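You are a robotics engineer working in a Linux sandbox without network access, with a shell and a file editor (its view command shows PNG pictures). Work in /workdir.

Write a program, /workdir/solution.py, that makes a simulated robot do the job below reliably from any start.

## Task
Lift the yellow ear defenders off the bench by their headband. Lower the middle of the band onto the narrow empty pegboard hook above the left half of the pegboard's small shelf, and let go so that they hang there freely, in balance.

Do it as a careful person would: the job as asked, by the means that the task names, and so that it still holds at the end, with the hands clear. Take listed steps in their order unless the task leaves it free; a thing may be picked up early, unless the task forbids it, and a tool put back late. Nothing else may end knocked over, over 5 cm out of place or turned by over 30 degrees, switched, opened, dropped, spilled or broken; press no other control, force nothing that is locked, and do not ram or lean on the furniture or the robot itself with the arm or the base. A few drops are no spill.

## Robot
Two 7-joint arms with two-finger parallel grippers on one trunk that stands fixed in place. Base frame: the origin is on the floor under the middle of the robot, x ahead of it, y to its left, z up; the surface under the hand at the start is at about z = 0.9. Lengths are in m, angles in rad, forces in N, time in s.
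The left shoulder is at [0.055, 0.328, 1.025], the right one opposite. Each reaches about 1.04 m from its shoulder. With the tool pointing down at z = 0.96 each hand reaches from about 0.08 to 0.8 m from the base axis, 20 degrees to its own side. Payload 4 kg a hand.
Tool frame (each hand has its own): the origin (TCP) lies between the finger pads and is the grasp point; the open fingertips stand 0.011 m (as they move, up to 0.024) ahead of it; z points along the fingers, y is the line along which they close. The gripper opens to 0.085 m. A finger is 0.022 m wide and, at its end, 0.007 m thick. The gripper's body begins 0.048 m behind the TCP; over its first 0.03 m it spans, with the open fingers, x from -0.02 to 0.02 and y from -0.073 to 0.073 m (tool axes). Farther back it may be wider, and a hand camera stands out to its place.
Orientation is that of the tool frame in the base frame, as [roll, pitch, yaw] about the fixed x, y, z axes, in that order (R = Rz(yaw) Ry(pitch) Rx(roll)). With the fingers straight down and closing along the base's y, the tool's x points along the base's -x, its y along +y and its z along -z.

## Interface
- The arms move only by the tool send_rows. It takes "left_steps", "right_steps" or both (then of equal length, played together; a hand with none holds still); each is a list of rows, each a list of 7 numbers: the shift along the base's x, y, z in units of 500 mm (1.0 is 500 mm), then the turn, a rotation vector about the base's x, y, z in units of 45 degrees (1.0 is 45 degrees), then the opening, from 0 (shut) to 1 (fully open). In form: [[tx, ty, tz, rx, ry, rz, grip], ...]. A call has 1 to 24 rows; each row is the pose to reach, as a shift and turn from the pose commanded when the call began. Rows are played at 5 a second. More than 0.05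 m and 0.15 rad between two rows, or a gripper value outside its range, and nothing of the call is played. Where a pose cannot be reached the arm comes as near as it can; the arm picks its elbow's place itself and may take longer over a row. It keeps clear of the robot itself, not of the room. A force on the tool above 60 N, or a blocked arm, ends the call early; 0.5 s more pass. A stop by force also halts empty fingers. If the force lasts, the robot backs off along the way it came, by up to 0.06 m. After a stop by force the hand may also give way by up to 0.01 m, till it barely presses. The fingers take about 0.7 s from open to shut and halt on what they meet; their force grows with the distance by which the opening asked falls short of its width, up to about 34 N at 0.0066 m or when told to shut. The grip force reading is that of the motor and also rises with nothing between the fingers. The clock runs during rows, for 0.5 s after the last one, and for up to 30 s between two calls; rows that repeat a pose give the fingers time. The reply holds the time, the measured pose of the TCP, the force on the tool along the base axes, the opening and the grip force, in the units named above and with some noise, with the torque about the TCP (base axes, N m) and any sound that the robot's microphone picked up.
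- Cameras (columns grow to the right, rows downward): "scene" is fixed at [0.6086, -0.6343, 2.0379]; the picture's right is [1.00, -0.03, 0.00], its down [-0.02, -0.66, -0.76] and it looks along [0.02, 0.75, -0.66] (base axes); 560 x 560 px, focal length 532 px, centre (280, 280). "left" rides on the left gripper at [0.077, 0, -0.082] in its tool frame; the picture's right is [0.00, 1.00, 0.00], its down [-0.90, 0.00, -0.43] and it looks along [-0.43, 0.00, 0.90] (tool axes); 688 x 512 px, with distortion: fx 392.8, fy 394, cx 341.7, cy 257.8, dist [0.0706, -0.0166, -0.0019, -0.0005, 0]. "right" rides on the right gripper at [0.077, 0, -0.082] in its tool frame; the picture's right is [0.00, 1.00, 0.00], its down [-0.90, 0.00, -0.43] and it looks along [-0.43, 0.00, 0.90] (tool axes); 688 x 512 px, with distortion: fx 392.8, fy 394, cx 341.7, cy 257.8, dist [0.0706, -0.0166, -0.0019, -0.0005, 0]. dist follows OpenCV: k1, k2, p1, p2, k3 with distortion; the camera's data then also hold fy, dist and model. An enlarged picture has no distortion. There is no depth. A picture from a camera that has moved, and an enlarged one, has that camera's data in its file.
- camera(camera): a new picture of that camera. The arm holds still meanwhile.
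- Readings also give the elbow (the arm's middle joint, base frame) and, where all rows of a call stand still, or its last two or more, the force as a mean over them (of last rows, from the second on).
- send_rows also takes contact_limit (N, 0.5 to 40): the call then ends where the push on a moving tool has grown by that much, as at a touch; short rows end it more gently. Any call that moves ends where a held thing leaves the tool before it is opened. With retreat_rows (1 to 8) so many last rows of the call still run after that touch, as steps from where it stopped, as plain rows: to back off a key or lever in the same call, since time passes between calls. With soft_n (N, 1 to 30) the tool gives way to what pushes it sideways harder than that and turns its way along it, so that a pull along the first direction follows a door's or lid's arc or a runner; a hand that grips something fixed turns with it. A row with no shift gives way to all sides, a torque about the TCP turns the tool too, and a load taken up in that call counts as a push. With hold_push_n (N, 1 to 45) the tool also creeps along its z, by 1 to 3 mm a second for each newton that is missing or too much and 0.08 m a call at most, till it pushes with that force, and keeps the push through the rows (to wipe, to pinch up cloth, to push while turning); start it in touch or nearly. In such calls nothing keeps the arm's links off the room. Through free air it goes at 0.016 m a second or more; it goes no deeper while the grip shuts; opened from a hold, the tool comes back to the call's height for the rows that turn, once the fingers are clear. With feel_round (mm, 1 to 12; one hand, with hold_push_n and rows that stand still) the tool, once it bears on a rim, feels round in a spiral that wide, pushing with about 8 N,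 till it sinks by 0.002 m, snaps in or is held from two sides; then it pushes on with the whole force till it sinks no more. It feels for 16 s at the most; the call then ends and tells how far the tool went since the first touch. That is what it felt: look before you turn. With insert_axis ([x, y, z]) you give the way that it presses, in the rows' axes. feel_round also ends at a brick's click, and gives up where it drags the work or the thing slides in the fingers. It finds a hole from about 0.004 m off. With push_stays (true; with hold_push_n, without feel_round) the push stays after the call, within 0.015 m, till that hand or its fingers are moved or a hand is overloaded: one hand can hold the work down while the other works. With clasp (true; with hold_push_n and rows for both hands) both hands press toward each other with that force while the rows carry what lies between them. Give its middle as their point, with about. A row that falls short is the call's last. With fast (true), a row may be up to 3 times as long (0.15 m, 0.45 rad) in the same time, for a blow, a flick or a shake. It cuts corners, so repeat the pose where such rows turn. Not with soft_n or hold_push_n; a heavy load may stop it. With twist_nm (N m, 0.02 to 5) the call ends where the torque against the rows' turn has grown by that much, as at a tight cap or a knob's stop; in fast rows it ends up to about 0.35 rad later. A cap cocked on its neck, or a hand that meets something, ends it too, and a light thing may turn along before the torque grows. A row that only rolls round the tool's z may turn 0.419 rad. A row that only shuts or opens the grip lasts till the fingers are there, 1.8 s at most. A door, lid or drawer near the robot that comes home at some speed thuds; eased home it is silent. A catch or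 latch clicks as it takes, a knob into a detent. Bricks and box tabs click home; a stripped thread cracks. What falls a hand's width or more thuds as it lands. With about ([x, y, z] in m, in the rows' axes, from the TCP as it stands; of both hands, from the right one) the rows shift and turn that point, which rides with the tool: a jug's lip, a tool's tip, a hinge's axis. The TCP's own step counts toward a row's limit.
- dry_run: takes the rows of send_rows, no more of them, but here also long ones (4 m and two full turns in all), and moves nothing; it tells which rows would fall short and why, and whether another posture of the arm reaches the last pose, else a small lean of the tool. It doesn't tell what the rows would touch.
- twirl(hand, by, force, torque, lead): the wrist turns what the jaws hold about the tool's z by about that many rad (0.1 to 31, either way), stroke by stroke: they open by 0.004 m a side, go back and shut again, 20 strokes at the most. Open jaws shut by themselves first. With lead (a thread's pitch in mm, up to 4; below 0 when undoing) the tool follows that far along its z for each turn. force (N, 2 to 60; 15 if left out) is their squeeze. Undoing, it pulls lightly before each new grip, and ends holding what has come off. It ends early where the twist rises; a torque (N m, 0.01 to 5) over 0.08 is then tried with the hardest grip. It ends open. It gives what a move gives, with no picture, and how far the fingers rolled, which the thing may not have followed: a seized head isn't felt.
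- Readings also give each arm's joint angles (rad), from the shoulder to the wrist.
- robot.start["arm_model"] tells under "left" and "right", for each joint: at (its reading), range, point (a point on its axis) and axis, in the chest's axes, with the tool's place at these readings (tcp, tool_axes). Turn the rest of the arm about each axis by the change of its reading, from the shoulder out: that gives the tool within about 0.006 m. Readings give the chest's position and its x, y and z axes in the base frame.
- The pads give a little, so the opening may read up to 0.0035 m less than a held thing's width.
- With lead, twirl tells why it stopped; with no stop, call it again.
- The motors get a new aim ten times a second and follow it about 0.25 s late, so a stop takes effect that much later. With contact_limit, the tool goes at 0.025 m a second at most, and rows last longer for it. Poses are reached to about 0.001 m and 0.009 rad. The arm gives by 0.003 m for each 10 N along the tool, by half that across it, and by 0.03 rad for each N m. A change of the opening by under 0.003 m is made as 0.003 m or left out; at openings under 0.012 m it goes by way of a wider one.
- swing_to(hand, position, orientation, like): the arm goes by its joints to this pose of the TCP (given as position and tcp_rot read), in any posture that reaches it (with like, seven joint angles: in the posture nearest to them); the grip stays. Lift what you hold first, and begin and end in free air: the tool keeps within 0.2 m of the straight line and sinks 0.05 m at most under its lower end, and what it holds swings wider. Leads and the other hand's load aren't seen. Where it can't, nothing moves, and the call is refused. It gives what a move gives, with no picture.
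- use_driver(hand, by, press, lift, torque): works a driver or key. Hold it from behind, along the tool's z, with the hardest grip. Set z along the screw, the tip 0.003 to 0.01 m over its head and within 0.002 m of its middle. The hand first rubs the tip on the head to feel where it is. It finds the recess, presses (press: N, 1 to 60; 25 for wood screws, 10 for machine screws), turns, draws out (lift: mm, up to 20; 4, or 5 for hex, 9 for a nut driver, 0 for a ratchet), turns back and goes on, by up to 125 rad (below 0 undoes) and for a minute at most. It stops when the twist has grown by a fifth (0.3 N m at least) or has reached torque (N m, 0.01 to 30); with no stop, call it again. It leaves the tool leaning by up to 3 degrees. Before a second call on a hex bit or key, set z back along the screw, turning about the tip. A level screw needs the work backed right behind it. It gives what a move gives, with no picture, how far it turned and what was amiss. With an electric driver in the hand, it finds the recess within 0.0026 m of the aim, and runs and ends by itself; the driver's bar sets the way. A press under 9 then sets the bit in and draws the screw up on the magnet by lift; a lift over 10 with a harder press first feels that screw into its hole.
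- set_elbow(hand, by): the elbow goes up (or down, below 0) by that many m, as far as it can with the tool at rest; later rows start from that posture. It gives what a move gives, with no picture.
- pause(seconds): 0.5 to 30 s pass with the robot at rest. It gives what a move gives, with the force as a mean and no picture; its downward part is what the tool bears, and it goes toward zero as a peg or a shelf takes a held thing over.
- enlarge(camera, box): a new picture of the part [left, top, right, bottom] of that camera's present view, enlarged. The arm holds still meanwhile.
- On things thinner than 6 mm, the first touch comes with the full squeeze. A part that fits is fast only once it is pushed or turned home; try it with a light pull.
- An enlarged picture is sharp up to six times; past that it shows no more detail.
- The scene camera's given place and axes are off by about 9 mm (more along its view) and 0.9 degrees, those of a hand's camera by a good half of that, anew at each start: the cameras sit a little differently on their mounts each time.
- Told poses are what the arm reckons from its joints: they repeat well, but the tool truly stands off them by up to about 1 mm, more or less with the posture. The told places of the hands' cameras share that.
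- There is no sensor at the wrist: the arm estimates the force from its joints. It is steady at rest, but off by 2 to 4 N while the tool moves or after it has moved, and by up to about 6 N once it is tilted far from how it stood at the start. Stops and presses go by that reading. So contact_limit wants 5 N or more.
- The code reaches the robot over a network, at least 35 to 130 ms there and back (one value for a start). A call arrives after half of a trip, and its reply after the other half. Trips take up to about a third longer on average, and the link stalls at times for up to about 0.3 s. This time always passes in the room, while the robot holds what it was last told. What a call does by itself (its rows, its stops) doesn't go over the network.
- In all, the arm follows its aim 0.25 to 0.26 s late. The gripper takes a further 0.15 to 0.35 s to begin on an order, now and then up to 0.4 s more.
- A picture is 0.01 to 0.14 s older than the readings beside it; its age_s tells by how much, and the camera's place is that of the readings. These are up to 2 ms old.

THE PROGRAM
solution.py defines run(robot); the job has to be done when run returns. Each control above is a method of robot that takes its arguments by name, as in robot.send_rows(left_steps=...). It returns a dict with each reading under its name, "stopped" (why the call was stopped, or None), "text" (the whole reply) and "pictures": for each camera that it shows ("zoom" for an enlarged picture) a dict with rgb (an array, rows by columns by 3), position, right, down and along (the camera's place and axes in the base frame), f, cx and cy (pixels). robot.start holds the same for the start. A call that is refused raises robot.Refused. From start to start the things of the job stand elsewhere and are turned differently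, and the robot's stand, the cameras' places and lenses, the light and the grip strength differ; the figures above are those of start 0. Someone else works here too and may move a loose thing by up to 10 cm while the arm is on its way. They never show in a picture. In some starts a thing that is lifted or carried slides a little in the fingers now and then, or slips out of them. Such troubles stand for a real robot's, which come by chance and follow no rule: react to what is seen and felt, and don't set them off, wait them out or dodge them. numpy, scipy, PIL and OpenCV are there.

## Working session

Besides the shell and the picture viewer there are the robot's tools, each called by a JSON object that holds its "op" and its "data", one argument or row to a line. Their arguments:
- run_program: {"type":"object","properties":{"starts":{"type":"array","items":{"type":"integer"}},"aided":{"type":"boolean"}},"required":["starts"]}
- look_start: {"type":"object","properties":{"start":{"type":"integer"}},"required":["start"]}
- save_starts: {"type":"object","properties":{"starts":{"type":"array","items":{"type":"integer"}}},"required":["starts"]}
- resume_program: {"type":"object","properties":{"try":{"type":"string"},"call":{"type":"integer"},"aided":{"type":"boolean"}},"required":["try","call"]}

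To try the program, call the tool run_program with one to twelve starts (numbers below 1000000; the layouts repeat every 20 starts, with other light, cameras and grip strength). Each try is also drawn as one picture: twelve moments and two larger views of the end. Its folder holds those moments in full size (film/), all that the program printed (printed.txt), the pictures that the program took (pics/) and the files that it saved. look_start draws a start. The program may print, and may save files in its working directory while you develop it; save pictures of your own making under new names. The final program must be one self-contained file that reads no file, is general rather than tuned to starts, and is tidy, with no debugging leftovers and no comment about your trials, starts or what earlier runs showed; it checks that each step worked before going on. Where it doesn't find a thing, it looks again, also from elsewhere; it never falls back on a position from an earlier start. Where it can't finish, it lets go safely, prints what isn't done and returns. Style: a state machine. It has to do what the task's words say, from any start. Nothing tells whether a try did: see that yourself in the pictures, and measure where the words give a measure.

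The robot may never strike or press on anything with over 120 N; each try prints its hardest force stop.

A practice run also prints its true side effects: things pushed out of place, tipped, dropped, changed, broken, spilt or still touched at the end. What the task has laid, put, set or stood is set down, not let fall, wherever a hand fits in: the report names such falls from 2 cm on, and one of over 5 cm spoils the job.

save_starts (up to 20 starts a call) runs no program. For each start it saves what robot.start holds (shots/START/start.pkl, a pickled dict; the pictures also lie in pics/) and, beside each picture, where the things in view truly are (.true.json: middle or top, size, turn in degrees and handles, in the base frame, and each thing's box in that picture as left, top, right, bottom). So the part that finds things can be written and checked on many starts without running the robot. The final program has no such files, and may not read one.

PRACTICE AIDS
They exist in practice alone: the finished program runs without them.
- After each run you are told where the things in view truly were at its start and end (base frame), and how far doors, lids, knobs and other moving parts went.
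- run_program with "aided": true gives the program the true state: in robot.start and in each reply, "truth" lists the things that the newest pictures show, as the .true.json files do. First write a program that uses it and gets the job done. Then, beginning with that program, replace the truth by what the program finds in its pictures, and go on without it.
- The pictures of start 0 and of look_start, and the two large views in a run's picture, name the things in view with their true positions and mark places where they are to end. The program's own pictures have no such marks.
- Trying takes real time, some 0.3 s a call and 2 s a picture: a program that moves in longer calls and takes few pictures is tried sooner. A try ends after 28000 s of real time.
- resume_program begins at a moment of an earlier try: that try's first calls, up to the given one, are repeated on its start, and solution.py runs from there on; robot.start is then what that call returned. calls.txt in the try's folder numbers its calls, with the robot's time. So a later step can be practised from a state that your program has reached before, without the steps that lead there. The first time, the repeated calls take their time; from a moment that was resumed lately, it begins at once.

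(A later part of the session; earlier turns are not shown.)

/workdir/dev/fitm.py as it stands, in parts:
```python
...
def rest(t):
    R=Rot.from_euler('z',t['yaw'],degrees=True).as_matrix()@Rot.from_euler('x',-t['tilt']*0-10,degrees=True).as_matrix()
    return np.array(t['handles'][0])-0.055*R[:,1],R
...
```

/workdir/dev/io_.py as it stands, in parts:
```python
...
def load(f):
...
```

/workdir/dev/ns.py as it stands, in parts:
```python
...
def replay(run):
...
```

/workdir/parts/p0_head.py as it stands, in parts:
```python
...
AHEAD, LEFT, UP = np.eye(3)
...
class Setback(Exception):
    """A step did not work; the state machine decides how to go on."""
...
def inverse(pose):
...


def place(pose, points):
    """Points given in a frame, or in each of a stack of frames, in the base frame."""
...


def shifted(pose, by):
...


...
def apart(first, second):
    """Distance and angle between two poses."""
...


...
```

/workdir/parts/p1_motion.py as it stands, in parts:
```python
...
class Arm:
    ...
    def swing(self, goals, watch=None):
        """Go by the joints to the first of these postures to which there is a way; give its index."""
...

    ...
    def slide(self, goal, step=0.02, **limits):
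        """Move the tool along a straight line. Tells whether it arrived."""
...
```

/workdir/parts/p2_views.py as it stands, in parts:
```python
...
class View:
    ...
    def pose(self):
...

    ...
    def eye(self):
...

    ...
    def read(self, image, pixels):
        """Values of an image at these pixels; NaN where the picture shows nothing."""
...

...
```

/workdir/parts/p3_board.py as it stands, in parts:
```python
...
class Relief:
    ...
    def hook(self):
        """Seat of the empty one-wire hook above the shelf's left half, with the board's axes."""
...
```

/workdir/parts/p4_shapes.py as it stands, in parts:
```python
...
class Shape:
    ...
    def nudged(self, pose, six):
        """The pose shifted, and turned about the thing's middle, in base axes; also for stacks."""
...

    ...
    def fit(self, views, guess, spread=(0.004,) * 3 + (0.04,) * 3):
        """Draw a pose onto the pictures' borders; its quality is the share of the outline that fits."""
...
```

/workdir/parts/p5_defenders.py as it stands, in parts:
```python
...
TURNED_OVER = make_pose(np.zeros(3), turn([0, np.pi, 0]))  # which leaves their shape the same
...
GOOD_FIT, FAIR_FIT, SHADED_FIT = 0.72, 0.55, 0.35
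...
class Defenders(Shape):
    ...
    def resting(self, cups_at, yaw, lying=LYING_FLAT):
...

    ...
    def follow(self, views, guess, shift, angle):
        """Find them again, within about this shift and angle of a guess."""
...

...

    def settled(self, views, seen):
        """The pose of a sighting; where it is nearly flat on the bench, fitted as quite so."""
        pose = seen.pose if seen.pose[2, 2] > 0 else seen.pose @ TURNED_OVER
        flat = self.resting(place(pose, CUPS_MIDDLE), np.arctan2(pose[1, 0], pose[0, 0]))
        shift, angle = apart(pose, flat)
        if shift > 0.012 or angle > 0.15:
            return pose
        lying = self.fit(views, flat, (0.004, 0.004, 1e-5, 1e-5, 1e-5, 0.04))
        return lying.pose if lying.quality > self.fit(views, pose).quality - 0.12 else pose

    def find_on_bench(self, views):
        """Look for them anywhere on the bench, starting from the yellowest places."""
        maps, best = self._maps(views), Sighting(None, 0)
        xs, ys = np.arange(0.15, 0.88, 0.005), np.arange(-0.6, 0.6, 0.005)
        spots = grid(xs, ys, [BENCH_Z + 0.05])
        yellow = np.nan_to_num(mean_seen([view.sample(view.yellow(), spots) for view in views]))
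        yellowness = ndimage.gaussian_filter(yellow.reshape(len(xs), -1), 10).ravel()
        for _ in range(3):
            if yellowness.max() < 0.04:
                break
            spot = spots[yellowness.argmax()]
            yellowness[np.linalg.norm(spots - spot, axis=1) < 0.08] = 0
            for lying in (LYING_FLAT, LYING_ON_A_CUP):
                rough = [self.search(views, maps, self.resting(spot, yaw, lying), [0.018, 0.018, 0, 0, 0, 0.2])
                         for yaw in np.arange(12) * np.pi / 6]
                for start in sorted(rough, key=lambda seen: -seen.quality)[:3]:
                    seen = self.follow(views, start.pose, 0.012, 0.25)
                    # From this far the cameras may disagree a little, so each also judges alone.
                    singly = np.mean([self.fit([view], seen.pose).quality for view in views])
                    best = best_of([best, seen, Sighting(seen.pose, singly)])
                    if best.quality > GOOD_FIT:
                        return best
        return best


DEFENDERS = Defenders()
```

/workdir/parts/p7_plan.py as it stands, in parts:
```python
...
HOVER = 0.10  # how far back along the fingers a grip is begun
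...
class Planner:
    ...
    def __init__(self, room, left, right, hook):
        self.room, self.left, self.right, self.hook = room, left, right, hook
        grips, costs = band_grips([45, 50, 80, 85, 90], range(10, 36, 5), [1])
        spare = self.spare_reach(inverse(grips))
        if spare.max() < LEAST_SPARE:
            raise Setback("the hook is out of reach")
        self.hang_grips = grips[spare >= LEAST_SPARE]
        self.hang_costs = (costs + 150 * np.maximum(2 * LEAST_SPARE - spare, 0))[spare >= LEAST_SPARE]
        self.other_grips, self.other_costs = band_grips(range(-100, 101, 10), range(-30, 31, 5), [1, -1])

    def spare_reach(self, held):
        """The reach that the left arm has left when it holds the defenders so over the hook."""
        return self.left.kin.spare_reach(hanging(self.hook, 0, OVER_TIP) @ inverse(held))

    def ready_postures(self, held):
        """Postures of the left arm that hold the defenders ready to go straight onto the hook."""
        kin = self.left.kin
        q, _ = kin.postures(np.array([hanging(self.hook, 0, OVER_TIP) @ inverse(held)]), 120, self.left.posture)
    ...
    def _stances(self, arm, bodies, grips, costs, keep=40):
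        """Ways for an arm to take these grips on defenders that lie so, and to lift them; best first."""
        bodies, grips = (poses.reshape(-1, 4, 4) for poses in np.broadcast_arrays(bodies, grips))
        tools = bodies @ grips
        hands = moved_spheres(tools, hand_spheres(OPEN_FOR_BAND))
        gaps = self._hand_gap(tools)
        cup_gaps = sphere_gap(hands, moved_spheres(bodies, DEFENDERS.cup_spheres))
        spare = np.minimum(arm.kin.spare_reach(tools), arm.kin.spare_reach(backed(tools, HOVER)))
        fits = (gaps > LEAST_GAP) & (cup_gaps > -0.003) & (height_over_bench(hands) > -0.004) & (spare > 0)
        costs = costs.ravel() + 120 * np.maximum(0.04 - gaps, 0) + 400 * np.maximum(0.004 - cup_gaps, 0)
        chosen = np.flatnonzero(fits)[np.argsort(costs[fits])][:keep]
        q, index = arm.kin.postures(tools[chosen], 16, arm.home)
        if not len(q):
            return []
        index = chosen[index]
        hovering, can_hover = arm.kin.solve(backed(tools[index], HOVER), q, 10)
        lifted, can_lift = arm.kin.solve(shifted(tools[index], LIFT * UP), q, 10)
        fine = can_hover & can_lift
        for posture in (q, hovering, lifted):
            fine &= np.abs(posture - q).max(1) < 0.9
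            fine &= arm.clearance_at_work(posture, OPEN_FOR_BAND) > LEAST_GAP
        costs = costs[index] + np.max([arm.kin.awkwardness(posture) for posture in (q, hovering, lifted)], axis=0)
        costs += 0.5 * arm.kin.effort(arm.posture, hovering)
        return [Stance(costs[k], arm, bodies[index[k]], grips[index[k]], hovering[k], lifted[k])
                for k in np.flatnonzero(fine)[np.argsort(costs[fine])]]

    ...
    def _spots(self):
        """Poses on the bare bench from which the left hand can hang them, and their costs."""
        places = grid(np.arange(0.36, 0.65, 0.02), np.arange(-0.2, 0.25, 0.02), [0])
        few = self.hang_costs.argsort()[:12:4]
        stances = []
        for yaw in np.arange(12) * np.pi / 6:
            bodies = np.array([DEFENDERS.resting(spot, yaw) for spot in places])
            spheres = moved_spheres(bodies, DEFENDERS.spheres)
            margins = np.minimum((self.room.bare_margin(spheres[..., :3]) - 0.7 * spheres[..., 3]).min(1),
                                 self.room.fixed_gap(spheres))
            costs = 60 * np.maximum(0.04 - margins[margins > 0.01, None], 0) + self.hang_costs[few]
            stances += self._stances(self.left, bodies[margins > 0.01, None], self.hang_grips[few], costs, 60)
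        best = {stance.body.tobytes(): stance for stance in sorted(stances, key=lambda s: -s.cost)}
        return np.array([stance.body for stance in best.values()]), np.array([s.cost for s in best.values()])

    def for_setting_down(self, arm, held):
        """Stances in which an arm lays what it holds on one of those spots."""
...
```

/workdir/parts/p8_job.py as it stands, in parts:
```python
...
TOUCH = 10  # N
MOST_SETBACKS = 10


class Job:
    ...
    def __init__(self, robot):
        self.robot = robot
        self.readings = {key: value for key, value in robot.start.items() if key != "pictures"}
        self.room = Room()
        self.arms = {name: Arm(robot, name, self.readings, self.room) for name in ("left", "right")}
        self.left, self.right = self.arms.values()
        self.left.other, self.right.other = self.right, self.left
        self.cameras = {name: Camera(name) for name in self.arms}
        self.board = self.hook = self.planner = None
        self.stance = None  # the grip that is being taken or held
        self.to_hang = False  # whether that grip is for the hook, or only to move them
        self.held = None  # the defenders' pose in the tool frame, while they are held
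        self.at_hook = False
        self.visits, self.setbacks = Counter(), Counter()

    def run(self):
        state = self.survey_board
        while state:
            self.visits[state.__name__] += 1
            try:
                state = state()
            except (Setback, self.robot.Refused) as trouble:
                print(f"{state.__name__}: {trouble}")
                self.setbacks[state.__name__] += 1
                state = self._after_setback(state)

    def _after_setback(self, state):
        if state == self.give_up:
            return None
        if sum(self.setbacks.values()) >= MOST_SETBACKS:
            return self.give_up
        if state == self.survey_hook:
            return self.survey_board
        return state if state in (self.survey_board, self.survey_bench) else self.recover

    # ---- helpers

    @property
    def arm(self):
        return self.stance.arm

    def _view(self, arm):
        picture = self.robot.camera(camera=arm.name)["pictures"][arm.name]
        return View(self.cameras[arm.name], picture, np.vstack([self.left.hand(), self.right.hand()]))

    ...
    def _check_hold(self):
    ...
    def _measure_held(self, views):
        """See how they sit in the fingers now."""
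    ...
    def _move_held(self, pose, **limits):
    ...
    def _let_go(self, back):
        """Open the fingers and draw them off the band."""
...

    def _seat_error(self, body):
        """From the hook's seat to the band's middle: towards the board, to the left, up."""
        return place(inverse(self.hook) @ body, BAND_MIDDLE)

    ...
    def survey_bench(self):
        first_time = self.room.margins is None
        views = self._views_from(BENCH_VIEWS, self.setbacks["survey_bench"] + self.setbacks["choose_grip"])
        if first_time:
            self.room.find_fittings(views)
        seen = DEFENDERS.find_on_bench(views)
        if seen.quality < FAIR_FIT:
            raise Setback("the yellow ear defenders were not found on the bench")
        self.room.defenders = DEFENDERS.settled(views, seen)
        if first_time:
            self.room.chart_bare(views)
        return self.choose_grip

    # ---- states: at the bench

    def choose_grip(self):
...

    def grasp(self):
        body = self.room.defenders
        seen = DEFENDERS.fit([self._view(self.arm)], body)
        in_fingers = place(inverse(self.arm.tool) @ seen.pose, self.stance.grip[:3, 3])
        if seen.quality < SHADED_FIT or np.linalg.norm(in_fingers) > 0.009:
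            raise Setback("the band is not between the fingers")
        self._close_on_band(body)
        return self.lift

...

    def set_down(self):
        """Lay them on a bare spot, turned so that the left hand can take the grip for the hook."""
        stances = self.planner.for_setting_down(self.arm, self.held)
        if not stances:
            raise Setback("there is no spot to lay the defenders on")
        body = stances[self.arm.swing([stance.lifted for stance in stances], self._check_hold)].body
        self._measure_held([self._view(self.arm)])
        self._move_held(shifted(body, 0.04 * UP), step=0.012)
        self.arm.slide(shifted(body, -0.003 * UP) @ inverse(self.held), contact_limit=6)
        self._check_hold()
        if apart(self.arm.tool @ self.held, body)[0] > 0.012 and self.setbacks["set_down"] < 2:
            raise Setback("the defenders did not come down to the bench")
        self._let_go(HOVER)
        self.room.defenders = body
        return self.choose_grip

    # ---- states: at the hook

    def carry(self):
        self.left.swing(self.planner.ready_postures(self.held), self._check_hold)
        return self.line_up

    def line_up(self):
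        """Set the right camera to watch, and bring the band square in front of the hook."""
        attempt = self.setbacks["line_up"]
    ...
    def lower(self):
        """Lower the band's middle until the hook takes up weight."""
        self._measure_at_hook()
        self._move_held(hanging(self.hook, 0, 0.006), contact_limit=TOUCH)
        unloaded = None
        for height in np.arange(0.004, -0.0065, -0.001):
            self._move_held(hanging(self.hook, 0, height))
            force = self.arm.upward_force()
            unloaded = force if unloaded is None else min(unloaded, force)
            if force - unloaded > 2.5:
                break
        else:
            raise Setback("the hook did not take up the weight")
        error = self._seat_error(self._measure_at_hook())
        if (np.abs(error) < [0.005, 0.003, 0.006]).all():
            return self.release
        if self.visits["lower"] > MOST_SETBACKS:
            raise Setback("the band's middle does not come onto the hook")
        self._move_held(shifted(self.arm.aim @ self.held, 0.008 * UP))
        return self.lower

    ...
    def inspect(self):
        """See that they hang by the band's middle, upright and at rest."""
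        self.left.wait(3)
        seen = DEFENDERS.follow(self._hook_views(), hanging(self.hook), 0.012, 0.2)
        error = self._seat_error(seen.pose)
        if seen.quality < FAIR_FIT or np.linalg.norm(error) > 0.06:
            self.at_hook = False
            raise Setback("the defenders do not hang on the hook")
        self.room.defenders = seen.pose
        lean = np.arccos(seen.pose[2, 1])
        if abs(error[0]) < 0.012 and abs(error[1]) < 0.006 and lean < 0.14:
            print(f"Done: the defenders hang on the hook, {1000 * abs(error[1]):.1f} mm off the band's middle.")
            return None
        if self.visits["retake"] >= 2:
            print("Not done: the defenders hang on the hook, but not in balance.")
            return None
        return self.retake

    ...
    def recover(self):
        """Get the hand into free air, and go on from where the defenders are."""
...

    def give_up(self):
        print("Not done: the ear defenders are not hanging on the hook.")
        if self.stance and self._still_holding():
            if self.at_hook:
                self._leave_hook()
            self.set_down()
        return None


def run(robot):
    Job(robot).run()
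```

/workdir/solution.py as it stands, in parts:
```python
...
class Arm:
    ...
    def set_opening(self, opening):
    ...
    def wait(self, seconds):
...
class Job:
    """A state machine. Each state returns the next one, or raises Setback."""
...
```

```bash
cd /workdir && python - <<'E'
import re
def sub(path, old, new):
    s=open(path).read(); assert s.count(old)==1,(path,old,s.count(old)); open(path,'w').write(s.replace(old,new))
P='parts/p5_defenders.py'
s=open(P).read()
a=s.index('    def settled(self'); b=s.index('    def find_on_bench')
s=s[:a]+'''    def settled(self, views, seen, rest):
        """The pose of a sighting; where it has about the height and tilt of `rest`, fitted with just those."""
        m = seen.pose[:3, :3] @ rest[:3, :3].T
        yaw = np.arctan2(m[1, 0] - m[0, 1], m[0, 0] + m[1, 1])
        by = (place(seen.pose, self.middle) - place(rest, self.middle)) * [1, 1, 0]
        slid = self.nudged(rest, np.append(by, yaw * UP))
        shift, angle = apart(seen.pose, slid)
        if shift > 0.018 or angle > 0.2:
            return seen.pose
        lying = self.fit(views, slid, (0.004, 0.004, 1e-5, 1e-5, 1e-5, 0.04))
        return lying.pose if lying.quality > self.fit(views, seen.pose).quality - 0.12 else seen.pose

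'''+s[b:]
open(P,'w').write(s)

P='parts/p7_plan.py'
sub(P,'''range(-30, 31, 5), [1, -1])

''','''range(-30, 31, 5), [1, -1])
        self.missed = []  # tool poses at which the fingers did not find the band

    def misses(self, tools):
        """How often the fingers have missed the band at about these tool poses."""
        return sum((np.linalg.norm(shift, axis=-1) < 0.02) & (np.linalg.norm(rotvec, axis=-1) < 0.4)
                   for shift, rotvec in (difference(missed, tools) for missed in self.missed))

''')
sub(P,'''& (spare > 0)
''','''& (spare > 0)
        fits &= self.misses(tools) < 2
''')

P='parts/p8_job.py'
sub(P,'MOST_SETBACKS = 10\n','MOST_SETBACKS, MOST_VISITS = 12, 20\n')
sub(P,'''        self.visits, self.setbacks = Counter(), Counter()
''','''        self.visits, self.setbacks = Counter(), Counter()
        self.outcome = "Not done: the ear defenders are not hanging on the hook."
''')
s=open(P).read()
a=s.index('    def run(self):'); b=s.index('    # ---- helpers')
s=s[:a]+'''    def run(self):
        state = self.survey_board
        while state:
            if self.visits[state.__name__] >= MOST_VISITS:
                state = self.give_up
            self.visits[state.__name__] += 1
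            try:
                state = state()
            except (Setback, self.robot.Refused) as trouble:
                print(f"{state.__name__}: {trouble}")
                self.setbacks[state.__name__] += 1
                state = self._after_setback(state)
        print(self.outcome)

    def _after_setback(self, state):
        if state == self.give_up:
            return self.give_up if self.setbacks["give_up"] < 3 else None
        if sum(self.setbacks.values()) >= MOST_SETBACKS:
            return self.give_up
        if state in (self.reach_for_band, self.grasp):
            self.planner.missed.append(self.stance.body @ self.stance.grip)
        if state == self.survey_hook:
            return self.survey_board
        return state if state in (self.survey_board, self.survey_bench) else self.recover

'''+s[b:]
open(P,'w').write(s)
sub(P,'''    def _seat_error(self, body):''','''    def _lay_down(self, stances):
        """Lay the defenders on the bench in the first of these stances to which there is a way."""
        body = stances[self.arm.swing([stance.lifted for stance in stances], self._check_hold)].body
        self._measure_held([self._view(self.arm)])
        self._move_held(shifted(body, 0.04 * UP), step=0.012)
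        self.arm.slide(shifted(body, -0.003 * UP) @ inverse(self.held), contact_limit=6)
        self._check_hold()
        if apart(self.arm.tool @ self.held, body)[0] > 0.012 and self.setbacks["set_down"] < 2:
            raise Setback("the defenders did not come down to the bench")
        self._let_go(HOVER)
        self.room.defenders = body

    def _seat_error(self, body):''')
sub(P,'''        self.room.defenders = DEFENDERS.settled(views, seen)
''','''        flat = DEFENDERS.resting(np.zeros(3), 0)
        self.room.defenders = DEFENDERS.settled(views, seen, flat if seen.pose[2, 2] > 0 else flat @ TURNED_OVER)
''')
sub(P,'''DEFENDERS.settled(views, seen)
        shift, angle = apart(body, self.stance.body)
        if shift > 0.012 or angle > 0.15:
            if self.visits["choose_grip"] > MOST_SETBACKS:
                raise Setback("the defenders do not stay in place")
            return self.choose_grip
''','''DEFENDERS.settled(views, seen, self.stance.body)
        shift, angle = apart(body, self.stance.body)
        if shift > 0.012 or angle > 0.15:
            return self.choose_grip
''')
sub(P,'''    def grasp(self):
        body = self.room.defenders
''','''    def grasp(self):
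        """Close on the band. Where a picture has been doubted before, the fingers' opening decides."""
        body = self.room.defenders
''')
sub(P,'''        if seen.quality < SHADED_FIT or np.linalg.norm(in_fingers) > 0.009:
            raise''','''        astride = seen.quality > SHADED_FIT and np.linalg.norm(in_fingers[:2]) < 0.009
        if not astride and not self.planner.misses(self.arm.aim):
            raise''')
s=open(P).read()
a=s.index('        stances = self.planner.for_setting_down(self.arm, self.held)'); b=s.index('    # ---- states: at the hook')
s=s[:a]+'''        self._lay_down(self.planner.for_setting_down(self.arm, self.held)[:200] + [self.stance])
        return self.choose_grip

'''+s[b:]
open(P,'w').write(s)
sub(P,'''        if self.visits["lower"] > MOST_SETBACKS:
            raise Setback("the band's middle does not come onto the hook")
''','')
sub(P,'''            print(f"Done: the defenders hang on the hook, {1000 * abs(error[1]):.1f} mm off the band's middle.")
''','''            self.outcome = f"Done: the defenders hang on the hook, {1000 * abs(error[1]):.1f} mm off the band's middle."
''')
sub(P,'''            print("Not done: the defenders hang on the hook, but not in balance.")
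''','''            self.outcome = "Not done: the defenders hang on the hook, but not in balance."
''')
s=open(P).read()
a=s.index('    def give_up(self):'); b=s.index('def run(robot):')
s=s[:a]+'''    def give_up(self):
        """Leave the defenders on the bench, if they are held, and the hand open and clear."""
        self.recover()
        if self.held is not None:
            self.set_down()
        return None


'''+s[b:]
open(P,'w').write(s)
E
grep -n "_try_swing" -A22 parts/p1_motion.py | sed -n 1,26p
```

```text
227:    def _try_swing(self, goals, watch=None):
228-        tried = []
229-        for index, goal in enumerate(goals):
230-            if len(tried) == 8:
231-                break
232-            if len(distinct(tried + [goal])) == len(tried):
233-                continue
234-            tried.append(goal)
235-            route = self._route(goal)
236-            try:
237-                for q in route:
238-                    self._swing_straight(q, watch)
239-            except self.robot.Refused:
240-                continue
241-            if route:
242-                return index
243-        return None
244-
245-    def swing(self, goals, watch=None):
246-        """Go by the joints to the first of these postures to which there is a way; give its index."""
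247:        index = self._try_swing(goals, watch)
248-        if index is None:
249-            raise Setback(f"the {self.name} arm finds no free way")
250-        return index
251-
252-    def go_home(self):
```

```bash
cd /workdir && python - <<'E'
def sub(path, old, new):
    s=open(path).read(); assert s.count(old)==1,(path,old,s.count(old)); open(path,'w').write(s.replace(old,new))
P='parts/p8_job.py'
s=open(P).read()
a=s.index('    def _lay_down(self'); b=s.index('    def _seat_error(self')
s=s[:a]+s[b:]
a=s.index('    def set_down(self'); b=s.index('    # ---- states: at the hook')
s=s[:a]+'''    def set_down(self):
        """Lay them on a bare spot, turned to suit the grip for the hook; failing that, where they lay."""
        stances = self.planner.for_setting_down(self.arm, self.held)
        index = self.arm.try_swing([stance.lifted for stance in stances], self._check_hold)
        if index is None:
            self.arm.swing([self.stance.lifted], self._check_hold)
        body = self.stance.body if index is None else stances[index].body
        self._measure_held([self._view(self.arm)])
        self._move_held(shifted(body, 0.04 * UP), step=0.012)
        self.arm.slide(shifted(body, -0.003 * UP) @ inverse(self.held), contact_limit=6)
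        self._check_hold()
        stopped_short = apart(self.arm.tool @ self.held, body)[0] > 0.012
        if stopped_short and self.setbacks["set_down"] + self.setbacks["give_up"] < 2:
            raise Setback("the defenders did not come down to the bench")
        self._let_go(HOVER)
        self.room.defenders = body
        return self.choose_grip

'''+s[b:]
open(P,'w').write(s)
P='parts/p1_motion.py'
s=open(P).read().replace('_try_swing','try_swing'); open(P,'w').write(s)
sub(P,'''    def try_swing(self, goals, watch=None):
''','''    def try_swing(self, goals, watch=None):
        """Go by the joints to the first of these postures to which there is a way; give its index or None."""
''')
sub(P,'''        """Go by the joints to the first of these postures to which there is a way; give its index."""
''','')
P='parts/p7_plan.py'
s=open(P).read()
a=s.index('        best = {stance.body.tobytes()')
s=s[:a]+'''        return list({stance.body.tobytes(): stance for stance in sorted(stances, key=lambda s: -s.cost)}.values())

    def for_setting_down(self, arm, held):
        """Stances in which an arm lays what it holds on one of those spots."""
        spots = [spot for spot in self._spots if not self.misses(spot.body @ spot.grip)]
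        if not spots:
            return []
        bodies, costs = np.array([spot.body for spot in spots]), np.array([spot.cost for spot in spots])
        stances = [stance for way_up in (np.eye(4), TURNED_OVER)
                   for stance in self._stances(arm, bodies @ way_up, inverse(held), costs, keep=60)]
        return sorted(stances, key=lambda stance: stance.cost)


'''
s=s.replace('"""Poses on the bare bench from which the left hand can hang them, and their costs."""','"""For each pose on the bare bench from which the left hand can hang them, the best stance."""')
open(P,'w').write(s)
E
cat > dev/t19.py <<'E'
exec(open('/workdir/dev/ns.py').read())
# replay settled on all hover views
for run in sorted(glob.glob('/workdir/runs/01[01]_start*')):
    L,V,info=replay(os.path.basename(run)); out=[]
    for k,e in enumerate(L):
        if e['kind']=='view' and e['state']=='reach_for_band':
            F=[x for x in L if x['kind']=='fit' and k in x['views']]
            g=F[0]['guess']; seen=DEFENDERS.follow([V[k]],g,.02,.2)
            if seen.quality<FAIR_FIT: out.append('moved'); continue
            b=DEFENDERS.settled([V[k]],seen,g); d=apart(b,g); out.append('%.0fmm/%.0f%s'%(d[0]*1000,np.degrees(d[1]),'F' if b is seen.pose else ''))
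    print(os.path.basename(run),out)
E
python dev/t19.py; sed -n 1,30p dev/t11.py
```

```text
010_start21 ['moved', '2mm/1', '1mm/0']
010_start22 ['1mm/0', '31mm/8', '1mm/0']
010_start25 ['67mm/1', '0mm/1']
010_start28 ['1mm/0', '0mm/0']
010_start34 ['2mm/1']
010_start35 ['3mm/1']
011_start23 ['2mm/0', '2mm/0', '1mm/0', '1mm/0', '2mm/0', '1mm/0', '1mm/0', '1mm/0', '1mm/0', '2mm/0', '1mm/0']
011_start24 ['1mm/0']
011_start26 ['moved', '1mm/1', '1mm/1']
011_start27 ['2mm/0']
011_start29 ['23mm/1', '40mm/1', '0mm/0']
011_start30 ['moved', '9mm/2F', '4mm/0']
011_start32 ['32mm/1', '1mm/0', '0mm/1']
011_start33 ['2mm/1', '2mm/0']
011_start36 ['0mm/0', '2mm/1', '1mm/0']
011_start39 ['2mm/1', '1mm/1', '15mm/10F', '1mm/0', '15mm/10F', '2mm/0', '2mm/0', '2mm/0', '3mm/2', '1mm/1']
from ns import *
from fake import Fake
import sys
def setup(n):
    f=Fake(n,globals()); J=Job(f); tr=json.load(open(glob.glob(f'/workdir/shots/{n}/pics/*scene.true.json')[0]))
    dy=0.05 if n in(6,8,15) else 0
    J.hook=make_pose([0.828,0.064+dy,1.607]); J.room.wall=0.878
    p=np.array([0.555,0.162+dy,0.9]); s=np.array([0.631,-0.223+dy,0.9])
    J.room.fittings=np.vstack([p+PRESS_BODY,p+PRESS_RAM_AND_LEVER,s+SEALER_BODY,s+SEALER_SWITCH_AND_PAD])
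    c=grid(J.room.xs,J.room.ys); taken=((c[:,0]>.39)&(c[:,0]<.44)&(c[:,1]>-0.03+dy)&(c[:,1]<.2))|(c[:,1]<-.15+dy)|(c[:,0]<.27)
    J.room.margins=ndimage.distance_transform_edt(~taken.reshape(len(J.room.xs),-1))*.005
    J.planner=Planner(J.room,J.left,J.right,J.hook)
    return f,J,tr
def lying(h,yaw):
    P=DEFENDERS.resting(np.zeros(3),np.radians(yaw)); P[:2,3]+=(np.array(h)-place(P,band_point(0)))[:2]; return P
def gname(g):
    p=backed(g,-0.009)[:3,3]; a=np.arctan2(-p[0]/.0539,p[1]/.0556); t=np.array([np.cos(a),np.sin(a),0]); return int(round(np.degrees(a))),int(round(np.degrees(np.arcsin(g[:3,2]@t)))),int(np.sign(g[:3,0]@t))
def play(f,J,body):
    J.room.defenders=body; out=[]
    for name,eye,at,rolls in BENCH_VIEWS: assert J.arms[name].look(eye,at,rolls)
    for k in range(3):
        t=time.time(); t0=f.r['t']; J.choose_grip(); s=J.stance; a=s.arm
        out.append(f'{a.name[0]}{gname(s.grip)} c{s.cost:.1f} gap{J.planner._hand_gap(s.body@s.grip):.3f} cpu{time.time()-t:.1f} t{f.r["t"]-t0:.0f}')
        f.setq(a.name,s.lifted); f.r[a.name+'_opening']=0.012; a._take(dict(f.r)); a.aim=a.tool; J._hold(shifted(s.body,LIFT*UP)); t=time.time(); t0=f.r['t']
        if J.to_hang:
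            J.carry(); out.append(f'carry cpu{time.time()-t:.1f} t{f.r["t"]-t0:.0f} {a.posture.round(1)}')
            out.append(str([J.right.look(place(J.hook,e),place(J.hook,[-.05,0,-.06]),(0,.4,-.4)) for e in WATCH_PLACES[:1]])); break
        st=J.planner.for_setting_down(a,J.held); d=st[a.swing([x.lifted for x in st])]
        out.append(f'put {place(d.body,CUPS_MIDDLE/2)[:2].round(2)} {np.degrees(np.arctan2(d.body[1,0],d.body[0,0])):.0f} cpu{time.time()-t:.1f} t{f.r["t"]-t0:.0f}')
        f.setq(a.name,d.hovering); f.r[a.name+'_opening']=0.036; a._take(dict(f.r)); a.aim=a.tool; J._forget_load(); J.room.defenders=d.body
```

```bash
cd /workdir && cat > dev/mkfault.py <<'E'
import pickle,sys,glob
table={}
for a in sys.argv[1:]:
    n,f=a.split('=')
    st=pickle.load(open(f'/workdir/shots/{n}/start.pkl','rb'))
    table[tuple(round(float(x),4) for x in st['pictures']['scene']['position'])]=f
src=''.join(open(f).read() for f in sorted(glob.glob('/workdir/parts/p*.py')))
hack='''

FAULTS=%r
FAULT=[None]
_init0=Job.__init__
def _init(self,robot):
    _init0(self,robot); FAULT[0]=FAULTS.get(tuple(round(float(x),4) for x in robot.start['pictures']['scene']['position'])); print('fault',FAULT[0])
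Job.__init__=_init
def _before(name,fn):
    f=getattr(Job,name)
    def g(self):
        fn(self); return f(self)
    g.__name__=name; setattr(Job,name,g)
def _rel(self):
    if self.visits['release']==1 and FAULT[0] in 'AEH':
        b=self.arm.aim@self.held; by={'A':[0,.011,0],'E':[-.016,0,0.002],'H':[0,-.02,0.004]}[FAULT[0]]
        self._move_held(shifted(b,.005*UP)); self._move_held(shifted(b,np.array(by)+.005*UP)); self._move_held(shifted(b,np.array(by)+.002*UP))
_before('release',_rel)
def _lu(self):
    if self.visits['line_up']==1 and FAULT[0]=='B':
        self.arm.set_opening(0.03); self.arm.wait(1); self.arm.set_opening(0)
_before('line_up',_lu)
def _pt(self):
    if self.visits['pass_tip']==1 and FAULT[0]=='D':
        self.arm.set_opening(0.03); self.arm.wait(1); self.arm.set_opening(0)
_before('pass_tip',_pt)
def _lo(self):
    if FAULT[0]=='C':
        if self.visits['lower']>1: self.setbacks['x']=20
        raise Setback('test')
_before('lower',_lo)
def _sb(self):
    if FAULT[0]=='F' and self.visits['survey_board']<3: raise Setback('test')
_before('survey_board',_sb)
def _sn(self):
    if FAULT[0]=='F' and self.visits['survey_bench']<3: raise Setback('test')
    if FAULT[0]=='G' and self.visits['survey_bench']<1: raise Setback('test')
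_before('survey_bench',_sn)
def _gr(self):
    if FAULT[0]=='G' and self.visits['grasp']<5: raise Setback('test')
_before('grasp',_gr)
'''%table
open('/workdir/solution.py','w').write(src+hack+open('/workdir/dev/wrap.py').read())
E
python dev/mkfault.py 4=A 7=B 9=C 13=D 14=E 17=F 18=G 19=H && python -m py_compile solution.py && grep -n "^FAULTS" solution.py
```

```text
1602:FAULTS={(0.5965, -0.6368, 2.0319): 'A', (0.727, 0.6454, 1.9946): 'B', (0.4037, 0.6774, 1.9483): 'C', (0.7316, -0.6332, 2.0283): 'D', (0.2222, 0.3939, 2.1066): 'E', (0.6125, 0.7298, 1.9249): 'F', (0.5142, -0.938, 2.2111): 'G', (0.5862, -0.899, 2.2687): 'H'}
```

{"op": "run_program", "data": {
  "starts": [4,7,9,13,14,17,18,19],
  "aided": true
}}

```text
start 4: the program ran to its end; ended at 166 s after 89 calls; force stops 0; side effects: none; picture: runs/012_start4/film.png
truly, at the start (base frame, m): ear defenders middle [0.636, -0.03, 0.941], turned -135.0 degrees; bottom second west pegboard hook top [0.828, 0.064, 1.603], turned -90.0 degrees; copper rivet middle [0.351, 0.322, 0.908], turned 90.0 degrees; copper rivet middle [0.35, 0.361, 0.908], turned 90.0 degrees; parts tray middle [0.33, 0.32, 0.909], turned -90.0 degrees; copper rivet middle [0.351, 0.28, 0.908], turned 90.0 degrees; rope length middle [0.43, -0.32, 0.905]; copper rivet middle [0.309, 0.318, 0.908], turned 90.0 degrees; copper rivet middle [0.309, 0.361, 0.908], turned 90.0 degrees; copper rivet middle [0.308, 0.281, 0.908], turned 90.0 degrees; rope length middle [0.29, -0.32, 0.905]; rivet press ram middle [0.55, 0.16, 1.079], slid to -0.0 (shut 0.0, open 0.066); ultrasonic cleaner start button middle [0.535, 0.5, 0.95], slid to -0.0 (shut 0.0, open 0.004); rope end sealer power switch middle [0.57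, -0.212, 0.945], turned to -0.0 degrees (shut 0.0, open 90.0); salt-crusted hinge middle [0.37, 0.54, 0.914], turned -90.0 degrees; rivet press lever middle [0.605, 0.16, 1.263], turned to -0.0 degrees (shut 0.0, open 76.0)
truly, at the end (base frame, m): ear defenders middle [0.817, 0.066, 1.516], turned -90.0 degrees; bottom second west pegboard hook top [0.828, 0.064, 1.603], turned -90.0 degrees; adjustable spanner middle [0.864, 0.139, 1.707], turned -175.0 degrees; cross screwdriver middle [0.831, -0.165, 1.51], turned -42.0 degrees; rivet press lever middle [0.605, 0.16, 1.263], turned to -0.0 degrees (shut 0.0, open 76.0); spanner middle [0.86, 0.319, 1.722], turned 168.0 degrees; ratchet middle [0.863, -0.241, 1.713], turned -180.0 degrees
truly, parts that move: rivet press ram slides from 0 (shut) to 66 (open) mm: -0 at the start, -0 to -0 on the way, -0 at the end; ultrasonic cleaner start button slides from 0 (shut) to 4 (open) mm: -0 at the start, -0 to -0 on the way, -0 at the end; rope end sealer power switch turns from 0 (shut) to 90 (open) degrees: -0 at the start, -0 to -0 on the way, -0 at the end; rivet press lever turns from 0 (shut) to 76 (open) degrees: -0 at the start, -0 to -0 on the way, -0 at the end; ultrasonic cleaner lid turns from 0 (shut) to 100 (open) degrees: -0 at the start, -0 to -0 on the way, -0 at the end
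fault A
Done: the defenders hang on the hook, 5.6 mm off the band's middle.

start 7: the program ran to its end; ended at 157 s after 91 calls; force stops 0; side effects: none; picture: runs/012_start7/film.png
truly, at the start (base frame, m): ear defenders middle [0.521, -0.04, 0.941], turned 4.0 degrees; bottom second west pegboard hook top [0.828, 0.064, 1.603], turned -90.0 degrees; copper rivet middle [0.351, 0.322, 0.908], turned 90.0 degrees; copper rivet middle [0.35, 0.361, 0.908], turned 90.0 degrees; parts tray middle [0.33, 0.32, 0.909], turned -90.0 degrees; copper rivet middle [0.351, 0.28, 0.908], turned 90.0 degrees; rope length middle [0.43, -0.32, 0.905]; copper rivet middle [0.309, 0.318, 0.908], turned 90.0 degrees; copper rivet middle [0.309, 0.361, 0.908], turned 90.0 degrees; copper rivet middle [0.308, 0.281, 0.908], turned 90.0 degrees; rope length middle [0.29, -0.32, 0.905]; rivet press ram middle [0.55, 0.16, 1.079], slid to -0.0 (shut 0.0, open 0.066); rope end sealer power switch middle [0.57, -0.212, 0.945], turned to -0.0 degrees (shut 0.0, open 90.0); salt-crusted hinge middle [0.37, 0.54, 0.914], turned -90.0 degrees; rivet press lever middle [0.605, 0.16, 1.263], turned to -0.0 degrees (shut 0.0, open 76.0); leather strap middle [0.347, 0.07, 0.902], turned -92.0 degrees
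truly, at the end (base frame, m): ear defenders middle [0.819, 0.065, 1.517], turned -91.0 degrees; bottom second west pegboard hook top [0.828, 0.064, 1.603], turned -90.0 degrees; adjustable spanner middle [0.864, 0.139, 1.707], turned -175.0 degrees; cross screwdriver middle [0.831, -0.165, 1.51], turned -42.0 degrees; rivet press lever middle [0.605, 0.16, 1.263], turned to -0.0 degrees (shut 0.0, open 76.0); spanner middle [0.86, 0.319, 1.722], turned 168.0 degrees; ratchet middle [0.863, -0.241, 1.713], turned -180.0 degrees
truly, parts that move: rivet press ram slides from 0 (shut) to 66 (open) mm: -0 at the start, -0 to -0 on the way, -0 at the end; rope end sealer power switch turns from 0 (shut) to 90 (open) degrees: -0 at the start, -0 to -0 on the way, -0 at the end; rivet press lever turns from 0 (shut) to 76 (open) degrees: -0 at the start, -0 to -0 on the way, -0 at the end; bench vice jaw slides from -20 (shut) to 31 (open) mm: -0 at the start, -0 to -0 on the way, -0 at the end
fault B
Done: the defenders hang on the hook, 0.3 mm off the band's middle.

start 9: the program ran to its end; ended at 197 s after 99 calls; force stops 0; side effects: none; picture: runs/012_start9/film.png
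truly, at the start (base frame, m): ear defenders middle [0.593, -0.066, 0.941], turned -99.0 degrees; bottom second west pegboard hook top [0.828, 0.064, 1.603], turned -90.0 degrees; copper rivet middle [0.351, 0.322, 0.908], turned 90.0 degrees; copper rivet middle [0.35, 0.361, 0.908], turned 90.0 degrees; parts tray middle [0.33, 0.32, 0.909], turned -90.0 degrees; copper rivet middle [0.351, 0.28, 0.908], turned 90.0 degrees; rope length middle [0.43, -0.32, 0.905]; copper rivet middle [0.309, 0.318, 0.908], turned 90.0 degrees; copper rivet middle [0.309, 0.361, 0.908], turned 90.0 degrees; copper rivet middle [0.308, 0.281, 0.908], turned 90.0 degrees; rope length middle [0.29, -0.32, 0.905]; rivet press ram middle [0.55, 0.16, 1.079], slid to -0.0 (shut 0.0, open 0.066); rope end sealer power switch middle [0.57, -0.212, 0.945], turned to -0.0 degrees (shut 0.0, open 90.0); salt-crusted hinge middle [0.37, 0.54, 0.914], turned -90.0 degrees; rivet press lever middle [0.605, 0.16, 1.263], turned to -0.0 degrees (shut 0.0, open 76.0); leather strap middle [0.427, 0.07, 0.902], turned -92.0 degrees
truly, at the end (base frame, m): ear defenders middle [0.314, 0.039, 0.941], turned 91.0 degrees; bottom second west pegboard hook top [0.828, 0.064, 1.603], turned -90.0 degrees; leather strap middle [0.427, 0.07, 0.902], turned -92.0 degrees; cross screwdriver middle [0.831, -0.165, 1.51], turned -42.0 degrees; rope length middle [0.29, -0.32, 0.905]; rivet press lever middle [0.605, 0.16, 1.263], turned to -0.0 degrees (shut 0.0, open 76.0); rivet press ram middle [0.55, 0.16, 1.079], slid to -0.0 (shut 0.0, open 0.066); ratchet middle [0.863, -0.241, 1.713], turned -180.0 degrees; rope length middle [0.43, -0.32, 0.905]; rope end sealer power switch middle [0.57,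 -0.212, 0.945], turned to -0.0 degrees (shut 0.0, open 90.0); adjustable spanner middle [0.864, 0.139, 1.707], turned -175.0 degrees
truly, parts that move: rivet press ram slides from 0 (shut) to 66 (open) mm: -0 at the start, -0 to -0 on the way, -0 at the end; rope end sealer power switch turns from 0 (shut) to 90 (open) degrees: -0 at the start, -0 to -0 on the way, -0 at the end; rivet press lever turns from 0 (shut) to 76 (open) degrees: -0 at the start, -0 to -0 on the way, -0 at the end; bench vice jaw slides from -20 (shut) to 31 (open) mm: -0 at the start, -0 to -0 on the way, -0 at the end
fault C
lower: test
lower: test
give_up: the defenders did not get to their place (None)
give_up: the defenders did not get to their place (None)
Not done: the ear defenders are not hanging on the hook.

start 13: the program ran to its end; ended at 333 s after 168 calls; force stops 0; side effects: none; picture: runs/012_start13/film.png
truly, at the start (base frame, m): ear defenders middle [0.6, -0.05, 0.941], turned 85.0 degrees; bottom second west pegboard hook top [0.828, 0.064, 1.603], turned -90.0 degrees; copper rivet middle [0.351, 0.322, 0.908], turned 90.0 degrees; copper rivet middle [0.35, 0.361, 0.908], turned 90.0 degrees; parts tray middle [0.33, 0.32, 0.909], turned -90.0 degrees; copper rivet middle [0.351, 0.28, 0.908], turned 90.0 degrees; rope length middle [0.43, -0.32, 0.905]; copper rivet middle [0.309, 0.318, 0.908], turned 90.0 degrees; copper rivet middle [0.309, 0.361, 0.908], turned 90.0 degrees; copper rivet middle [0.308, 0.281, 0.908], turned 90.0 degrees; rope length middle [0.29, -0.32, 0.905]; rivet press ram middle [0.55, 0.16, 1.079], slid to -0.0 (shut 0.0, open 0.066); rope end sealer power switch middle [0.57, -0.212, 0.945], turned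 to -0.0 degrees (shut 0.0, open 90.0); salt-crusted hinge middle [0.37, 0.54, 0.914], turned -90.0 degrees; rivet press lever middle [0.605, 0.16, 1.263], turned to -0.0 degrees (shut 0.0, open 76.0); leather strap middle [0.356, 0.07, 0.902], turned -92.0 degrees
truly, at the end (base frame, m): ear defenders middle [0.821, 0.065, 1.517], turned -90.0 degrees; bottom second west pegboard hook top [0.828, 0.064, 1.603], turned -90.0 degrees; adjustable spanner middle [0.864, 0.139, 1.707], turned -175.0 degrees; cross screwdriver middle [0.831, -0.165, 1.51], turned -42.0 degrees; spanner middle [0.86, 0.319, 1.722], turned 168.0 degrees; rivet press lever middle [0.605, 0.16, 1.263], turned to -0.0 degrees (shut 0.0, open 76.0); ratchet middle [0.863, -0.241, 1.713], turned -180.0 degrees
truly, parts that move: rivet press ram slides from 0 (shut) to 66 (open) mm: -0 at the start, -0 to -0 on the way, -0 at the end; rope end sealer power switch turns from 0 (shut) to 90 (open) degrees: -0 at the start, -0 to -0 on the way, -0 at the end; rivet press lever turns from 0 (shut) to 76 (open) degrees: -0 at the start, -0 to -0 on the way, -0 at the end; ultrasonic cleaner lid turns from 0 (shut) to 100 (open) degrees: -0 at the start, -0 to -0 on the way, -0 at the end; ultrasonic cleaner start button slides from 0 (shut) to 4 (open) mm: -0 at the start, -0 to -0 on the way, -0 at the end
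fault D
lift: the defenders are not in the hand
lift: the lifted defenders cannot be made out in the hand
set_down: the defenders did not come down to the bench
lift: the defenders are not in the hand
Done: the defenders hang on the hook, 1.4 mm off the band's middle.

start 14: the program ran to its end; ended at 151 s after 89 calls; force stops 0; side effects: none; picture: runs/012_start14/film.png
truly, at the start (base frame, m): ear defenders middle [0.58, -0.038, 0.941], turned 176.0 degrees; bottom second west pegboard hook top [0.828, 0.064, 1.603], turned -90.0 degrees; copper rivet middle [0.351, 0.322, 0.908], turned 90.0 degrees; copper rivet middle [0.35, 0.361, 0.908], turned 90.0 degrees; parts tray middle [0.33, 0.32, 0.909], turned -90.0 degrees; copper rivet middle [0.351, 0.28, 0.908], turned 90.0 degrees; rope length middle [0.43, -0.32, 0.905]; copper rivet middle [0.309, 0.318, 0.908], turned 90.0 degrees; copper rivet middle [0.309, 0.361, 0.908], turned 90.0 degrees; copper rivet middle [0.308, 0.281, 0.908], turned 90.0 degrees; rope length middle [0.29, -0.32, 0.905]; rivet press ram middle [0.55, 0.16, 1.079], slid to -0.0 (shut 0.0, open 0.066); ultrasonic cleaner start button middle [0.535, 0.5, 0.95], slid to -0.0 (shut 0.0, open 0.004); rope end sealer power switch middle [0.57, -0.212, 0.945], turned to -0.0 degrees (shut 0.0, open 90.0); salt-crusted hinge middle [0.37, 0.54, 0.914], turned -90.0 degrees; rivet press lever middle [0.605, 0.16, 1.263], turned to -0.0 degrees (shut 0.0, open 76.0)
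truly, at the end (base frame, m): ear defenders middle [0.813, 0.065, 1.517], turned -84.0 degrees; bottom second west pegboard hook top [0.828, 0.064, 1.603], turned -90.0 degrees; rivet press lever middle [0.605, 0.16, 1.263], turned to -0.0 degrees (shut 0.0, open 76.0); adjustable spanner middle [0.864, 0.139, 1.707], turned -175.0 degrees; cross screwdriver middle [0.831, -0.165, 1.51], turned -42.0 degrees; spanner middle [0.86, 0.319, 1.722], turned 168.0 degrees; ratchet middle [0.863, -0.241, 1.713], turned -180.0 degrees; rivet press ram middle [0.55, 0.16, 1.079], slid to -0.0 (shut 0.0, open 0.066)
truly, parts that move: rivet press ram slides from 0 (shut) to 66 (open) mm: -0 at the start, -0 to -0 on the way, -0 at the end; ultrasonic cleaner start button slides from 0 (shut) to 4 (open) mm: -0 at the start, -0 to -0 on the way, -0 at the end; rope end sealer power switch turns from 0 (shut) to 90 (open) degrees: -0 at the start, -0 to -0 on the way, -0 at the end; rivet press lever turns from 0 (shut) to 76 (open) degrees: -0 at the start, -0 to -0 on the way, -0 at the end; frame bench fourth drawer slides from 0 (shut) to 320 (open) mm: 0 at the start, 0 to 0 on the way, 0 at the end
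fault E
Done: the defenders hang on the hook, 5.3 mm off the band's middle.

start 17: the program ran to its end; ended at 196 s after 106 calls; force stops 0; side effects: none; picture: runs/012_start17/film.png
truly, at the start (base frame, m): ear defenders middle [0.521, -0.037, 0.941], turned -116.0 degrees; bottom second west pegboard hook top [0.828, 0.064, 1.603], turned -90.0 degrees; copper rivet middle [0.351, 0.322, 0.908], turned 90.0 degrees; copper rivet middle [0.35, 0.361, 0.908], turned 90.0 degrees; parts tray middle [0.33, 0.32, 0.909], turned -90.0 degrees; copper rivet middle [0.351, 0.28, 0.908], turned 90.0 degrees; rope length middle [0.43, -0.32, 0.905]; copper rivet middle [0.309, 0.318, 0.908], turned 90.0 degrees; copper rivet middle [0.309, 0.361, 0.908], turned 90.0 degrees; copper rivet middle [0.308, 0.281, 0.908], turned 90.0 degrees; rope length middle [0.29, -0.32, 0.905]; rivet press ram middle [0.55, 0.16, 1.079], slid to -0.0 (shut 0.0, open 0.066); rope end sealer power switch middle [0.57, -0.212, 0.945], turned to -0.0 degrees (shut 0.0, open 90.0); salt-crusted hinge middle [0.37, 0.54, 0.914], turned -90.0 degrees; rivet press lever middle [0.605, 0.16, 1.263], turned to -0.0 degrees (shut 0.0, open 76.0); leather strap middle [0.358, 0.07, 0.902], turned -92.0 degrees
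truly, at the end (base frame, m): ear defenders middle [0.819, 0.065, 1.517], turned -90.0 degrees; bottom second west pegboard hook top [0.828, 0.064, 1.603], turned -90.0 degrees; adjustable spanner middle [0.864, 0.139, 1.707], turned -175.0 degrees; rivet press lever middle [0.605, 0.16, 1.263], turned to -0.0 degrees (shut 0.0, open 76.0); cross screwdriver middle [0.831, -0.165, 1.51], turned -42.0 degrees; spanner middle [0.86, 0.319, 1.722], turned 168.0 degrees; ratchet middle [0.863, -0.241, 1.713], turned -180.0 degrees
truly, parts that move: rivet press ram slides from 0 (shut) to 66 (open) mm: -0 at the start, -0 to -0 on the way, -0 at the end; rope end sealer power switch turns from 0 (shut) to 90 (open) degrees: -0 at the start, -0 to -0 on the way, -0 at the end; rivet press lever turns from 0 (shut) to 76 (open) degrees: -0 at the start, -0 to -0 on the way, -0 at the end; bench vice jaw slides from -20 (shut) to 31 (open) mm: -0 at the start, -0 to -0 on the way, -0 at the end
fault F
survey_board: test
survey_board: test
survey_board: the pictures of the pegboard do not agree
survey_bench: test
survey_bench: test
Done: the defenders hang on the hook, 1.3 mm off the band's middle.

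start 18: the program ran to its end; ended at 381 s after 189 calls; force stops 0; side effects: none; picture: runs/012_start18/film.png
truly, at the start (base frame, m): ear defenders middle [0.572, -0.058, 0.941], turned -86.0 degrees; bottom second west pegboard hook top [0.828, 0.064, 1.603], turned -90.0 degrees; copper rivet middle [0.351, 0.322, 0.908], turned 90.0 degrees; copper rivet middle [0.35, 0.361, 0.908], turned 90.0 degrees; parts tray middle [0.33, 0.32, 0.909], turned -90.0 degrees; copper rivet middle [0.351, 0.28, 0.908], turned 90.0 degrees; rope length middle [0.43, -0.32, 0.905]; copper rivet middle [0.309, 0.318, 0.908], turned 90.0 degrees; copper rivet middle [0.309, 0.361, 0.908], turned 90.0 degrees; copper rivet middle [0.308, 0.281, 0.908], turned 90.0 degrees; rope length middle [0.29, -0.32, 0.905]; rivet press ram middle [0.55, 0.16, 1.079], slid to -0.0 (shut 0.0, open 0.066); ultrasonic cleaner start button middle [0.535, 0.5, 0.95], slid to -0.0 (shut 0.0, open 0.004); rope end sealer power switch middle [0.57, -0.212, 0.945], turned to -0.0 degrees (shut 0.0, open 90.0); salt-crusted hinge middle [0.37, 0.54, 0.914], turned -90.0 degrees; rivet press lever middle [0.605, 0.16, 1.263], turned to -0.0 degrees (shut 0.0, open 76.0)
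truly, at the end (base frame, m): ear defenders middle [0.819, 0.065, 1.517], turned -90.0 degrees; bottom second west pegboard hook top [0.828, 0.064, 1.603], turned -90.0 degrees; adjustable spanner middle [0.864, 0.139, 1.707], turned -175.0 degrees; rivet press lever middle [0.605, 0.16, 1.263], turned to -0.0 degrees (shut 0.0, open 76.0); cross screwdriver middle [0.831, -0.165, 1.51], turned -42.0 degrees; spanner middle [0.86, 0.319, 1.722], turned 168.0 degrees; ratchet middle [0.863, -0.241, 1.713], turned -180.0 degrees
truly, parts that move: rivet press ram slides from 0 (shut) to 66 (open) mm: -0 at the start, -0 to -0 on the way, -0 at the end; ultrasonic cleaner start button slides from 0 (shut) to 4 (open) mm: -0 at the start, -0 to -0 on the way, -0 at the end; rope end sealer power switch turns from 0 (shut) to 90 (open) degrees: -0 at the start, -0 to -0 on the way, -0 at the end; rivet press lever turns from 0 (shut) to 76 (open) degrees: -0 at the start, -0 to -0 on the way, -0 at the end; ultrasonic cleaner lid turns from 0 (shut) to 100 (open) degrees: -0 at the start, -0 to -0 on the way, -0 at the end
fault G
grasp: test
grasp: test
grasp: test
grasp: test
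Done: the defenders hang on the hook, 0.7 mm off the band's middle.

start 19: the program ran to its end; ended at 190 s after 118 calls; force stops 0; side effects: none; picture: runs/012_start19/film.png
truly, at the start (base frame, m): ear defenders middle [0.611, -0.036, 0.941], turned 33.0 degrees; bottom second west pegboard hook top [0.828, 0.064, 1.603], turned -90.0 degrees; copper rivet middle [0.351, 0.322, 0.908], turned 90.0 degrees; copper rivet middle [0.35, 0.361, 0.908], turned 90.0 degrees; parts tray middle [0.33, 0.32, 0.909], turned -90.0 degrees; copper rivet middle [0.351, 0.28, 0.908], turned 90.0 degrees; rope length middle [0.43, -0.32, 0.905]; copper rivet middle [0.309, 0.318, 0.908], turned 90.0 degrees; copper rivet middle [0.309, 0.361, 0.908], turned 90.0 degrees; copper rivet middle [0.308, 0.281, 0.908], turned 90.0 degrees; rope length middle [0.29, -0.32, 0.905]; rivet press ram middle [0.55, 0.16, 1.079], slid to -0.0 (shut 0.0, open 0.066); rope end sealer power switch middle [0.57, -0.212, 0.945], turned to -0.0 degrees (shut 0.0, open 90.0); salt-crusted hinge middle [0.37, 0.54, 0.914], turned -90.0 degrees; rivet press lever middle [0.605, 0.16, 1.263], turned to -0.0 degrees (shut 0.0, open 76.0); leather strap middle [0.317, 0.07, 0.902], turned -92.0 degrees
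truly, at the end (base frame, m): ear defenders middle [0.819, 0.065, 1.517], turned -90.0 degrees; bottom second west pegboard hook top [0.828, 0.064, 1.603], turned -90.0 degrees; adjustable spanner middle [0.864, 0.139, 1.707], turned -175.0 degrees; rivet press lever middle [0.605, 0.16, 1.263], turned to -0.0 degrees (shut 0.0, open 76.0); cross screwdriver middle [0.831, -0.165, 1.51], turned -42.0 degrees; spanner middle [0.86, 0.319, 1.722], turned 168.0 degrees; ratchet middle [0.863, -0.241, 1.713], turned -180.0 degrees
truly, parts that move: rivet press ram slides from 0 (shut) to 66 (open) mm: -0 at the start, -0 to -0 on the way, -0 at the end; rope end sealer power switch turns from 0 (shut) to 90 (open) degrees: -0 at the start, -0 to -0 on the way, -0 at the end; rivet press lever turns from 0 (shut) to 76 (open) degrees: -0 at the start, -0 to -0 on the way, -0 at the end; ultrasonic cleaner lid turns from 0 (shut) to 100 (open) degrees: -0 at the start, -0 to -0 on the way, -0 at the end
fault H
Done: the defenders hang on the hook, 0.3 mm off the band's middle.
```

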